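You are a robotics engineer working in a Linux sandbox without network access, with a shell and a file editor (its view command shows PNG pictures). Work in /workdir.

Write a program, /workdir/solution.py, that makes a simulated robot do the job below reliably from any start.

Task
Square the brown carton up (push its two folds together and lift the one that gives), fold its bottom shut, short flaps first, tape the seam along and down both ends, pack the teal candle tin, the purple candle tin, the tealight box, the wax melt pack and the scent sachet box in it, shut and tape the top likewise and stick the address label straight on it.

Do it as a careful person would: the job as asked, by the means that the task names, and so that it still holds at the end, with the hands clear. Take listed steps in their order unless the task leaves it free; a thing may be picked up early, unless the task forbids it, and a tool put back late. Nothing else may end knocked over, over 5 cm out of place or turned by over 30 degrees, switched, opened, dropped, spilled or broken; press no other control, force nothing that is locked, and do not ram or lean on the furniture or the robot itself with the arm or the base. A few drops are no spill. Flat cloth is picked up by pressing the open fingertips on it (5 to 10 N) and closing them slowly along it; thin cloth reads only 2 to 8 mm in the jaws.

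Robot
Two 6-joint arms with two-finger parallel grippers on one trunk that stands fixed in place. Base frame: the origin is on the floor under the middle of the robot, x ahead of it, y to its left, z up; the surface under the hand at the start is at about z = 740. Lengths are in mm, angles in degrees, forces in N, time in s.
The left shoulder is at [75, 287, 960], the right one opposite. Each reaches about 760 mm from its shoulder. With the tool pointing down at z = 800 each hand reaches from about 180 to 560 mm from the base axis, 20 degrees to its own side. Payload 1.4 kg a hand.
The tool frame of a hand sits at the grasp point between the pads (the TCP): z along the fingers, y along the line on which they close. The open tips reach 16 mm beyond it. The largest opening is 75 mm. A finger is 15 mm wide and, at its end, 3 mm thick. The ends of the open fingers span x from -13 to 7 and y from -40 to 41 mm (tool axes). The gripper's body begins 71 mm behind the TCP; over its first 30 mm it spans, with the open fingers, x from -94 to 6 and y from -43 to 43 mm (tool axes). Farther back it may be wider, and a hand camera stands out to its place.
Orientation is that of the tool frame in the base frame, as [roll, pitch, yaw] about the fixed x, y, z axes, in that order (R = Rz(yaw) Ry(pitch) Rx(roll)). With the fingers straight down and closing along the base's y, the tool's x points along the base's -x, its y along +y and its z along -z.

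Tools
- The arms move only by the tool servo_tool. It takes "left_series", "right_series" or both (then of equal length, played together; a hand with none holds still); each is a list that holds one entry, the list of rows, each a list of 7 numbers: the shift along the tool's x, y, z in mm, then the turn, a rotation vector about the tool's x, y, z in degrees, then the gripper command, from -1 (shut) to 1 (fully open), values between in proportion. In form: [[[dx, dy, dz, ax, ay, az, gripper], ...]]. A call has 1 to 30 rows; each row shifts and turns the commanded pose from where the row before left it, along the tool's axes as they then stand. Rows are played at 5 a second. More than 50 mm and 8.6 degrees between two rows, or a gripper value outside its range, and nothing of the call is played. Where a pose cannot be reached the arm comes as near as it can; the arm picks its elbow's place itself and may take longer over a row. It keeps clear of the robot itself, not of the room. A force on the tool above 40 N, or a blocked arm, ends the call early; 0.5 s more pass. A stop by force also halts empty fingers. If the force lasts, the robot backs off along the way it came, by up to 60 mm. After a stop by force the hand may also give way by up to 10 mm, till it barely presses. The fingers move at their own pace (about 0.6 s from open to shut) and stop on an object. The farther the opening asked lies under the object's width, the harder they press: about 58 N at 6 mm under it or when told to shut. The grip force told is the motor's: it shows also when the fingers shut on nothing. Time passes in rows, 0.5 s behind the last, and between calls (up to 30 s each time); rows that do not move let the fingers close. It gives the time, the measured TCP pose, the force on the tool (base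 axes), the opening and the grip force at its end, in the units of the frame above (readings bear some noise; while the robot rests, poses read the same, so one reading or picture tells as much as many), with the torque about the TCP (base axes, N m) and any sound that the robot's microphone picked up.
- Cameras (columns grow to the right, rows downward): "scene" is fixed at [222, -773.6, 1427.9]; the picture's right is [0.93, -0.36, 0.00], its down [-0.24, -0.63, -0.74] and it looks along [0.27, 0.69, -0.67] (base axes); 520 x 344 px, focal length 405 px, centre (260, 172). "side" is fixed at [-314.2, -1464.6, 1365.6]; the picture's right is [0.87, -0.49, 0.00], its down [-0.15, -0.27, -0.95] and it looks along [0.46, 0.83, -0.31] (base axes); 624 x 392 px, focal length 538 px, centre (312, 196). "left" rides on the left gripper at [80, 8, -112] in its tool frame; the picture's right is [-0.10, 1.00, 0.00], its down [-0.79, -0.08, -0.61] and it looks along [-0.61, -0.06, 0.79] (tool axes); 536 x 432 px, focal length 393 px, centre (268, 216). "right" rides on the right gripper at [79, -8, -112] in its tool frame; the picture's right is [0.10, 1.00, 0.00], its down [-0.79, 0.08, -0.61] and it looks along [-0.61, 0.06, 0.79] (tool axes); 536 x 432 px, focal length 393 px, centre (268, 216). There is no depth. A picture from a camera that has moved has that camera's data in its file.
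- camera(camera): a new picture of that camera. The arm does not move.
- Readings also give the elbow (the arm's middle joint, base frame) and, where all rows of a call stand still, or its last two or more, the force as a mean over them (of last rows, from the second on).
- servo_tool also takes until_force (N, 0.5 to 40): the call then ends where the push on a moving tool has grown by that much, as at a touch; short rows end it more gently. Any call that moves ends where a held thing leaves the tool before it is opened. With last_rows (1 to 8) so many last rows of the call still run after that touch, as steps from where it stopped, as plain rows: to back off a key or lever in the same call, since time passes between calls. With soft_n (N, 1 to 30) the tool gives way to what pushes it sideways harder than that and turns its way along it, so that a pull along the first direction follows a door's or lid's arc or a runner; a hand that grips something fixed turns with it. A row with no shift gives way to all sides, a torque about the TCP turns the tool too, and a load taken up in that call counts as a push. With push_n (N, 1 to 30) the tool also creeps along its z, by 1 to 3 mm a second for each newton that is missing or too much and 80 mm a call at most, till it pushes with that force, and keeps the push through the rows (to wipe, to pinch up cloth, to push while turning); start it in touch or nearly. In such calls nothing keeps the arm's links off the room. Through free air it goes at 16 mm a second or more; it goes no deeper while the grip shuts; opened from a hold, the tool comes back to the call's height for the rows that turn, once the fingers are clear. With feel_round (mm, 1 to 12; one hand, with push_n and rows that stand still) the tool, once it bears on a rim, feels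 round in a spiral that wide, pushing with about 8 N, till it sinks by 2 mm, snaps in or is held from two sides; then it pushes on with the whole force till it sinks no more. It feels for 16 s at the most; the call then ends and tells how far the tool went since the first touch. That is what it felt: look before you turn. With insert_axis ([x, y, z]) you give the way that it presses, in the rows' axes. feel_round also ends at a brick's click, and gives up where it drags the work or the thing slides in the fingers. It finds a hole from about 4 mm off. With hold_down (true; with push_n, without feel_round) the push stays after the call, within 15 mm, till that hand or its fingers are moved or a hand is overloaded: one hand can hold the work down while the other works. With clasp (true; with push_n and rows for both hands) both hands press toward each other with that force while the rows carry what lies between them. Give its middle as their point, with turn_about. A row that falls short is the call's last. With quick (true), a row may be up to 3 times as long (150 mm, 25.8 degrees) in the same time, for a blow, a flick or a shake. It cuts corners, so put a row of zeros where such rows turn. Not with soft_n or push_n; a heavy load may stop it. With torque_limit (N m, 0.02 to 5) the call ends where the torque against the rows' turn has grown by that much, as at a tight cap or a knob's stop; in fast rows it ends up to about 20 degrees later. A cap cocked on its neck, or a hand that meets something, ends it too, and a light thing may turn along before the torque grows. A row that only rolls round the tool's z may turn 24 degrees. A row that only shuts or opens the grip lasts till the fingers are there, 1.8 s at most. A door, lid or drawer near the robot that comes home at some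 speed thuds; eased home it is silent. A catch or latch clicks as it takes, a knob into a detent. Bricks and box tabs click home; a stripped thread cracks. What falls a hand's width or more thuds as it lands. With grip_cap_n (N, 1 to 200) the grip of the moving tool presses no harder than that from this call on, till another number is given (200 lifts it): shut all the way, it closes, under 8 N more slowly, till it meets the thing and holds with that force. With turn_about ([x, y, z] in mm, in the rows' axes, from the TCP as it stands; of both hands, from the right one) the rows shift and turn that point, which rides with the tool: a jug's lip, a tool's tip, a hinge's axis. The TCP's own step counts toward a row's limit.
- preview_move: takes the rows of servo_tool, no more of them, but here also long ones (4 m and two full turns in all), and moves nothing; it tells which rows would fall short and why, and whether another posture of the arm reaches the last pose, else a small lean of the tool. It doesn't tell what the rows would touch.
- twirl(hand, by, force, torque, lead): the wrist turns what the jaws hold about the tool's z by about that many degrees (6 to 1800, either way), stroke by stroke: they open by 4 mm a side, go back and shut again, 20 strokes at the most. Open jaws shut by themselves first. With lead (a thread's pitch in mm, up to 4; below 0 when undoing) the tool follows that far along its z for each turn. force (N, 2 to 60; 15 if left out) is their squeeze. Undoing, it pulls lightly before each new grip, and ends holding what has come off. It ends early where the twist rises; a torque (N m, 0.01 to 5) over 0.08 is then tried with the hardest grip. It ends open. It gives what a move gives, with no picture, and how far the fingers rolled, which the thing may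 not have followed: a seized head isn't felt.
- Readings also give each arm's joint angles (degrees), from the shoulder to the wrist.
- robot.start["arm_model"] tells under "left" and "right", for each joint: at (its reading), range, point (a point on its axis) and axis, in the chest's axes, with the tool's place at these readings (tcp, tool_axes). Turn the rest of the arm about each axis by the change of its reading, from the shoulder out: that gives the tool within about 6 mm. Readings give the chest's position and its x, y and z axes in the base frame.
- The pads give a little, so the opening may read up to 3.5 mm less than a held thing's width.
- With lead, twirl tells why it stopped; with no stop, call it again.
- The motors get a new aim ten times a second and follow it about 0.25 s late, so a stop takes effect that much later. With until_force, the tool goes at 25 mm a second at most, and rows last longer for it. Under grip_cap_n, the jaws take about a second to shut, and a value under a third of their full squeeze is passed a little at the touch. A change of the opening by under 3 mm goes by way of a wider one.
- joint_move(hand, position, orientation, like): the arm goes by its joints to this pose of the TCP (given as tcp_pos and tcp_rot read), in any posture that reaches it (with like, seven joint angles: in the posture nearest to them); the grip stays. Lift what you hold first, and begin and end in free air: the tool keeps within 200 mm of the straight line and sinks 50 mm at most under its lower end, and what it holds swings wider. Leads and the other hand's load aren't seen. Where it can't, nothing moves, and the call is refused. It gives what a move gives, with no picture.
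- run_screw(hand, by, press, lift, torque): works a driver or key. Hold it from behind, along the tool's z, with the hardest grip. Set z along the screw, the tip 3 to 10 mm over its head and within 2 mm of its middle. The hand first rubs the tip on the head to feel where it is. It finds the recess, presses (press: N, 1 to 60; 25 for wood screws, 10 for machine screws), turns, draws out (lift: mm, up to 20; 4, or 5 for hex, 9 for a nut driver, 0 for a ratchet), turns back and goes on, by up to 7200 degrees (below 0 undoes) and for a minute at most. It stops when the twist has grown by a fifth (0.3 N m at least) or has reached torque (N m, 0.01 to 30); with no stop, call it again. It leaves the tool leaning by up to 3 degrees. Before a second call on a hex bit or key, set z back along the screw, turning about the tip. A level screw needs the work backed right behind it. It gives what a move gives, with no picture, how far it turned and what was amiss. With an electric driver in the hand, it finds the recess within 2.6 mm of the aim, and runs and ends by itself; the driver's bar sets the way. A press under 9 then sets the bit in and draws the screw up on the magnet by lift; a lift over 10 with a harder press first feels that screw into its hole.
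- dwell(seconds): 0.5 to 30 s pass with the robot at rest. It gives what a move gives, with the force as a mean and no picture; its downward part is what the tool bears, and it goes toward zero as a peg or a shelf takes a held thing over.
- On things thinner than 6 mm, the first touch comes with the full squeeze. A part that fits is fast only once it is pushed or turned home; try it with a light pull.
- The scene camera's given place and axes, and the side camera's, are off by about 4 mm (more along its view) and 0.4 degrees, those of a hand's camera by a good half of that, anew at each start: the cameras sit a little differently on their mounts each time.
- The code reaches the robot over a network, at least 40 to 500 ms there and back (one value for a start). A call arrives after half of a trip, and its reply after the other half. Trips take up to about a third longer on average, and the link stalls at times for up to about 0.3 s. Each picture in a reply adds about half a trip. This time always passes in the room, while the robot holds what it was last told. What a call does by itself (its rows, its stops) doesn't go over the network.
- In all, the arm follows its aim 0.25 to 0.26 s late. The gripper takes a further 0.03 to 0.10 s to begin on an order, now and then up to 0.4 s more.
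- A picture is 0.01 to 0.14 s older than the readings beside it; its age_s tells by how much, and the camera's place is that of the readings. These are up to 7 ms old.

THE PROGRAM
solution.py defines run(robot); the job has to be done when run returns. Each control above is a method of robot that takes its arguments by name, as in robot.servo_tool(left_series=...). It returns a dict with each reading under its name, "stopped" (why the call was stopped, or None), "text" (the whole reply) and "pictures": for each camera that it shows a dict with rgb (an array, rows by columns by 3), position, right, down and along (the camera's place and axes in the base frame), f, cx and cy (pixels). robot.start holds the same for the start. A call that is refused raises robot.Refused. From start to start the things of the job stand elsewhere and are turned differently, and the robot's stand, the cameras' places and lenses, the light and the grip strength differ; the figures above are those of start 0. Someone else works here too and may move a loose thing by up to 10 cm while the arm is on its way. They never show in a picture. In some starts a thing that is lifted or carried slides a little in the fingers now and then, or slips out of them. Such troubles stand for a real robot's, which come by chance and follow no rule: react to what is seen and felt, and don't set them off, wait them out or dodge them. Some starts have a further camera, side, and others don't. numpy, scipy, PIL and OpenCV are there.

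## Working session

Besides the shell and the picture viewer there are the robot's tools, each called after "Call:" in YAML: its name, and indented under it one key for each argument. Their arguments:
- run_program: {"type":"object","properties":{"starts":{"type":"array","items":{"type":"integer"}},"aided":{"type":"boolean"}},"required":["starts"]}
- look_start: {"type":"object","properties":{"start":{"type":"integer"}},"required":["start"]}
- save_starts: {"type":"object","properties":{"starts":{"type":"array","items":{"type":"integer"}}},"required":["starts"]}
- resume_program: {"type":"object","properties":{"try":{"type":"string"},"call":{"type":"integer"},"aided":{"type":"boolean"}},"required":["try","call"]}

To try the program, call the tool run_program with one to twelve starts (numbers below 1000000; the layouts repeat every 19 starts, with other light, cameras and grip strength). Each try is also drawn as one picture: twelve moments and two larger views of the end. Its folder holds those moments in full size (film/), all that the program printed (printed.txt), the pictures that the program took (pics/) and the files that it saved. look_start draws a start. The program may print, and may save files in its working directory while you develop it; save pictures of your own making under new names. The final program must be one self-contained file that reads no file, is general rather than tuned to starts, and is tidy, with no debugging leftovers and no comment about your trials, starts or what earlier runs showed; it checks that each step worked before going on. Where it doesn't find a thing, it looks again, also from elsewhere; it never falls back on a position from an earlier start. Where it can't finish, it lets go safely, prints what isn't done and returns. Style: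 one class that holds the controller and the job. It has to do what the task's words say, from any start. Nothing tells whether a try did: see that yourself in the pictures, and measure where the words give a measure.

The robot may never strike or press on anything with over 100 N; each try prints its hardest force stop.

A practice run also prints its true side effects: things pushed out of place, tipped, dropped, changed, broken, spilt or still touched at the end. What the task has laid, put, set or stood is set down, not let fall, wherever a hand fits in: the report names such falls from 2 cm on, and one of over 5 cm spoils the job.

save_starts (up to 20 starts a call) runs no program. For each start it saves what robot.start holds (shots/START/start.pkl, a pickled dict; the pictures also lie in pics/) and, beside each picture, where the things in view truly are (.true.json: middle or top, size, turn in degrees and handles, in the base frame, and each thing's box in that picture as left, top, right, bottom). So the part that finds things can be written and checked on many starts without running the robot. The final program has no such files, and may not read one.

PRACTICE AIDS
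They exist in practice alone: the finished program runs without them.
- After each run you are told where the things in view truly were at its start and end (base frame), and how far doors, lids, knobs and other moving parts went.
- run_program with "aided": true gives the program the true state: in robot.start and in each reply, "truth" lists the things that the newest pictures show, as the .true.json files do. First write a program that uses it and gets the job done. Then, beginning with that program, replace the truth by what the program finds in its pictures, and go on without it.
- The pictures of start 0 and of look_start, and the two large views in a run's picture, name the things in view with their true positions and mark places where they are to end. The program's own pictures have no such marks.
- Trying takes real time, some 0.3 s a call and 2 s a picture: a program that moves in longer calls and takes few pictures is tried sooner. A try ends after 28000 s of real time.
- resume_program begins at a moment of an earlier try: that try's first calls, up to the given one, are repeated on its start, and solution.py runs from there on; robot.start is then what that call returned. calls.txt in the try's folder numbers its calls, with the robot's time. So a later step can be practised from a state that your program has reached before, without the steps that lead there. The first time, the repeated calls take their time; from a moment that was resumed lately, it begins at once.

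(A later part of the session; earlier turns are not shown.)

View /workdir/view/a.png

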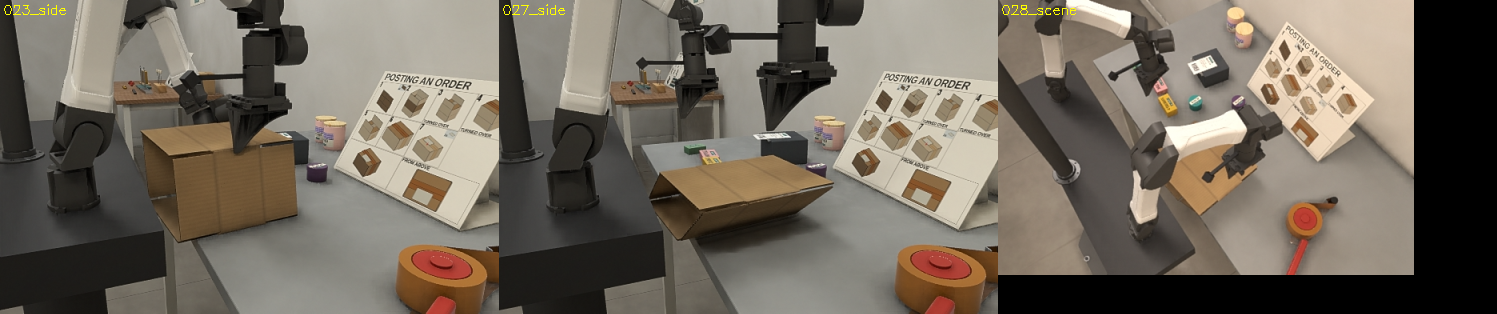

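```bash
cd /workdir; ls; cat kin.py; cat dev.py; cat solution.py
```

```text
__pycache__
dev.py
kin.py
pics
runs
shots
solution.py
start0
tools
view
import numpy as np
from scipy.spatial.transform import Rotation as Rot
LO=np.array([-148,-88,2,-88,2,-118.]); HI=np.array([173,118,175,88,178,118.])
R0=np.array([[0,0,1.],[0,1,0],[-1,0,0]])
def rx(a): c,s=np.cos(np.radians(a)),np.sin(np.radians(a)); return np.array([[1,0,0],[0,c,-s],[0,s,c]])
def ry(a): c,s=np.cos(np.radians(a)),np.sin(np.radians(a)); return np.array([[c,0,s],[0,1,0],[-s,0,c]])
def rz(a): c,s=np.cos(np.radians(a)),np.sin(np.radians(a)); return np.array([[c,-s,0],[s,c,0],[0,0,1]])
DOWN=np.diag([-1.,1,-1])
def fk(h,q,all=False):
    s=1 if h=='right' else -1
    p=np.array([60,-300*s,960.]); R=rz(s*q[0]); P=[p]
    p=p+R@[20,0,0]; R=R@ry(q[1]); P.append(p)
    p=p+R@[0,0,264]; R=R@ry(q[2]-90); P.append(p)
    p=p+R@[245,0,60]; R=R@ry(q[3]); P.append(p)
    p=p+R@[74,0,0]; R=R@rz(-s*(q[4]-90))@rx(s*q[5]); P.append(p)
    P.append(p+R@[95,0,0])
    p=p+R@[166.3,0,-44]; P.append(p)
    return (p,R@R0,P) if all else (p,R@R0)
def ik(h,p,R):
    s=1 if h=='right' else -1
    w=np.array(p,float)-166.3*R[:,2]-44*R[:,0]-[60,-300*s,960]
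    a=np.degrees(np.arctan2(w[1],w[0])); M=rz(-a)@R@R0.T
    z=M[:,0]; yaw=np.degrees(np.arcsin(np.clip(z[1],-1,1))); pit=np.degrees(np.arctan2(-z[2],z[0]))
    if pit<-90: pit+=360
    N=(ry(pit)@rz(yaw)).T@M; roll=np.degrees(np.arctan2(N[2,1],N[1,1]))
    x=np.hypot(w[0],w[1])-20-74*np.cos(np.radians(pit)); y=w[2]+74*np.sin(np.radians(pit))
    L2=np.hypot(245,60); d=np.hypot(x,y); c=(d*d-264**2-L2**2)/(2*264*L2)
    if abs(c)>1: return None
    b=np.arccos(c); q2=np.degrees(np.arctan2(x,y)-np.arctan2(L2*np.sin(b),264+L2*np.cos(b)))
    q3=np.degrees(b)+np.degrees(np.arctan2(60,245))
    return np.array([s*a,q2,q3,pit-q2-q3+90,90-s*yaw,s*roll])
def jac(h,q,tip=(0,0,0)):
    p,R=fk(h,q); p=p+R@np.array(tip,float); J=np.zeros((6,6))
    for i in range(6):
        qq=np.array(q,float); qq[i]+=1e-3; p1,R1=fk(h,qq); p1=p1+R1@np.array(tip,float)
        J[:3,i]=(p1-p)/np.radians(1e-3)/1000; J[3:,i]=Rot.from_matrix(R1@R.T).as_rotvec()/np.radians(1e-3)
    return J
def margin(h,p,R):
    q=ik(h,p,R)
    if q is None: return -99
    return min((q-LO).min(),(HI-q).min(),q[2]-14)
def E(yaw,pitch=0,roll=0):
    "pitch>0: fingers lean away from the robot"
    return rz(yaw)@ry(-pitch)@rx(roll)@DOWN
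if __name__=='__main__':
    import pickle
    np.set_printoptions(precision=2,suppress=True,linewidth=150)
    for s in [0,5,11]:
        st=pickle.load(open(f'shots/{s}/start.pkl','rb'))
        for h in ['left','right']:
            q=np.delete(st[h+'_joint angles'],2); p,R=fk(h,q)
            print(q,p-st[h+'_tcp_pos'],Rot.from_matrix(R).as_euler('xyz',degrees=True),st[h+'_tcp_rot'],ik(h,p,R))
    for pit in [-20,0,20,40,60,90]:
        print('pitch',pit)
        for z in [745,800,850,900,950,1000,1050,1100]:
            xs=[x for x in range(60,900,10) if margin('right',[x,-300,z],E(0,pit))>1]
            print('  z',z,(xs[0],xs[-1],len(xs)==(xs[-1]-xs[0])//10+1) if xs else None,end='')
        print()
import numpy as np, pickle, cv2
from scipy.spatial.transform import Rotation as Rot
from kin import *
np.set_printoptions(precision=1,suppress=True,linewidth=170)
import builtins
def print(*a,**k):
    with open('log.txt','a') as f: builtins.print(*a,**k,file=f)
def f0(v): return '('+' '.join(f'{x:.0f}' for x in v)+')'
def f1(v): return '('+' '.join(f'{x:.1f}' for x in v)+')'
def pose(r,h):
    return np.array(r[h+'_tcp_pos'],float), Rot.from_euler('xyz', r[h+'_tcp_rot'], degrees=True).as_matrix()
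def ang(R0,R1): return np.degrees(Rot.from_matrix(R0.T@R1).magnitude())
def ypr(R):
    a=Rot.from_matrix(R@DOWN).as_euler('ZYX',degrees=True); return np.array([a[0],-a[1],a[2]])
def dense(p0,R0,p1,R1,step=35,a=7):
    rv=Rot.from_matrix(R0.T@R1).as_rotvec()
    n=int(max(1,np.ceil(np.linalg.norm(p1-p0)/step),np.ceil(np.degrees(np.linalg.norm(rv))/a)))
    return [(p0+(p1-p0)*(i+1)/n,R0@Rot.from_rotvec(rv*(i+1)/n).as_matrix()) for i in range(n)]
def torows(p0,R0,poses,g):
    rows=[]
    for p,R in poses:
        rows.append([*map(float,R0.T@(p-p0)),*map(float,Rot.from_matrix(R0.T@R).as_rotvec(degrees=True)),float(g)]); p0,R0=p,R
    return rows
class Dev:
    def __init__(s,robot):
        s.robot=robot; s.r=robot.start; s.g={h:(1 if s.r[h+'_grip_width']>70 else -1) for h in('left','right')}; s.n=0; s.showgun=False; s.cmd={}
    def st(s,h,tag=''):
        r=s.r; p,R=pose(r,h)
        ex=[(k,v) for k,v in r.items() if not k.startswith(('left_','right_','chest','truth','pictures','text','time_s','stopped','arm_model')) and 'joints allow' not in k]
        print(f"{s.n} {h[0]} {tag} p{f1(p)} {f0(ypr(R))} F{f0(r.get(h+'_mean force',r[h+'_wrist_force']))} w{r[h+'_grip_width']:.1f}",r['stopped'] or '',ex or '')
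    def rows(s,h,rows,**kw):
        s.n+=1; s.r=s.robot.servo_tool(**{h+'_series':[rows]},**kw); return s.r
    def go(s,h,p,R,g=None,step=35,**kw):
        if g is not None: s.g[h]=g
        p0,R0=pose(s.r,h); P=dense(p0,R0,np.array(p,float),R,step)
        m=min(margin(h,*x) for x in P)
        if m<0: print('  !! margin',m)
        rows=torows(p0,R0,P,s.g[h])
        for i in range(0,len(rows),30): s.rows(h,rows[i:i+30],**kw)
        s.st(h,f'go {np.array(p,float)}')
    def jm(s,h,p,R):
        s.n+=1; s.cmd[h]=(np.array(p,float),R); s.r=s.robot.joint_move(hand=h,position=[float(x) for x in p],orientation=[float(x) for x in Rot.from_matrix(R).as_euler('xyz',degrees=True)]); s.st(h,f'jm {np.array(p,float)}')
    def cam(s,c):
        s.n+=1; s.c=s.robot.camera(camera=c); s.truth=s.c.get('truth'); return s.c['pictures'][c]
    def tr(s,r=None,keys=('wall','flap')):
        T=(r or s.r).get('truth') or []
        o=[]
        for t in T:
            n=t['name']
            if n=='brown carton': o.append(f"C{f0(t['centre'])}y{t['yaw']:.0f}t{t['tilt']}")
            elif n=='red tape gun': o.append(f"G{f0(t['centre'])}y{t['yaw']:.0f}t{t['tilt']}h{f0(t['handles'][0])}") if s.showgun else None
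            elif 'moves' in t: o.append(''.join(w[0] for w in n.split()[2:]).replace('bbf','kbf').replace('btf','ktf')+f"={t['now']:.0f}")
        print('     ',' '.join(sorted(o)))
    def path(s,h,poses,g=None,**kw):
        if g is not None: s.g[h]=g
        p0,R0=pose(s.r,h) if s.cmd.get(h) is None else s.cmd[h]
        P=[];a,b=p0,R0
        step=kw.pop('step',35)
        for p,R in poses:
            P+=dense(a,b,np.array(p,float),R,step); a,b=np.array(p,float),R
        m=min(margin(h,*x) for x in P)
        if m<0: print('  !! margin',m)
        rows=torows(p0,R0,P,s.g[h])
        for i in range(0,len(rows),30):
            s.rows(h,rows[i:i+30],**kw)
            if s.r['stopped']: break
        s.cmd[h]=(a,b)
        if s.r['stopped'] or any('out of reach' in k for k in s.r): s.cmd[h]=None
        s.st(h,f0(a))
        with open('raw.pkl','ab') as f: pickle.dump((h,s.cmd[h],{k:v for k,v in s.r.items() if k!='pictures'}),f)
    def mv(s,h,p,R,g=None,**kw): s.path(h,[(p,R)],g,**kw)
    def thing(s,n,r=None):
        for t in (r or s.r).get('truth') or []:
            if t['name'].endswith(n): return t
    def both(s,tl,tr,n=None,**kw):
        out={}; cur={h:(s.cmd.get(h) or pose(s.r,h)) for h in('left','right')}; T={'left':tl,'right':tr}
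        n=n or max(len(dense(*cur[h],*T[h],kw.get('step',35))) for h in T); kw.pop('step',0)
        for h in T:
            (p0,R0),(p1,R1)=cur[h],T[h]; rv=Rot.from_matrix(R0.T@R1).as_rotvec()
            P=[(p0+(p1-p0)*(i+1)/n,R0@Rot.from_rotvec(rv*(i+1)/n).as_matrix()) for i in range(n)]
            m=min(margin(h,*x) for x in P)
            if m<0: print('  !! margin',h,m)
            out[h+'_series']=[torows(p0,R0,P,s.g[h])]; s.cmd[h]=T[h]
        s.n+=1; s.r=s.robot.servo_tool(**out,**kw)
        if s.r['stopped']: s.cmd={}
        s.st('left',f0(tl[0])); s.st('right',f0(tr[0]))
K=np.array([340,370,350,17,13,10.])
def tip(p,R): return np.array(p,float)-16*R[:,2]
def loaded(h,p,R,F,at=(0,0,16)):
    q=ik(h,p,R); J=jac(h,q,at)
    return fk(h,q+np.degrees(J[:3].T@np.array(F,float)/K))
import os
def variant(): return int(os.getcwd().split('start')[-1].split('_')[0])//19
import sys; sys.path.insert(0,'/workdir')
from dev import *
def run(robot):
    d=Dev(robot); st=d.st; d.st=lambda *a:None
    c=d.thing('carton inside'); yaw=c['yaw']+90; M=rz(yaw); o=np.array([*c['top'][:2],0])+M@[44.5,105,0]
    W=lambda *p:o+M@np.array(p,float)
    RL=M@E(0,0,-15); RR=M@E(0,0,0)
    d.g={'left':-1,'right':-1}
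    d.both((tip(W(0,15,850),RL),RL),(tip(W(0,-375,850),RR),RR))
    d.both((tip(W(0,10,743),RL),RL),(tip(W(0,-372,743),RR),RR),step=20)
    def sq(F,tilt,L=360,n=3,RL=RL,dy=0,z=741):
        u=np.array([0,-np.cos(np.radians(tilt)),np.sin(np.radians(tilt))])
        d.both(loaded('left',tip(W(0,dy,z),RL),RL,M@u*F-[0,0,3]),loaded('right',tip(W(0,dy,742)+M@u*L,RR),RR,-M@u*F),n=n)
        w=d.thing('wall')['now'] if not d.thing('back wall') else 180-d.thing('back wall')['now']
        print(d.n,F,round(tilt),'L',f0(d.r['left_wrist_force']),'R',f0(d.r['right_wrist_force']),f0(ypr(pose(d.r,'right')[1])),'wall',round(w,1),d.r['stopped'] or '')
        return w
    sq(5,0); sq(12,0); sq(12,6)
    for F in [20,23,26,29,32,35,38]:
        if sq(F,6)>5 or d.r['stopped']: break
    for th in [20,30,45,60,70,80,90,100]:
        a=np.radians(th); v=np.array([210+150*np.cos(a),150*np.sin(a)-4])
        sq(4,np.degrees(np.arctan2(v[1],v[0])),np.hypot(*v),n=4,RL=M@E(0,0,-15-max(0,th-45)*0.45),dy=5,z=743); d.tr()
    d.cam('side')
    d.both((tip(W(0,30,770),M@E(0,0,-40)),M@E(0,0,-40)),(tip(W(0,-260,910),RR),RR),step=20); d.tr()
    d.both((tip(W(0,130,900),RL),RL),(tip(W(0,-300,950),RR),RR)); d.tr()
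    d.cam('side'); d.cam('scene'); d.tr(d.c)
    d.r=robot.dwell(seconds=20); d.tr()
```

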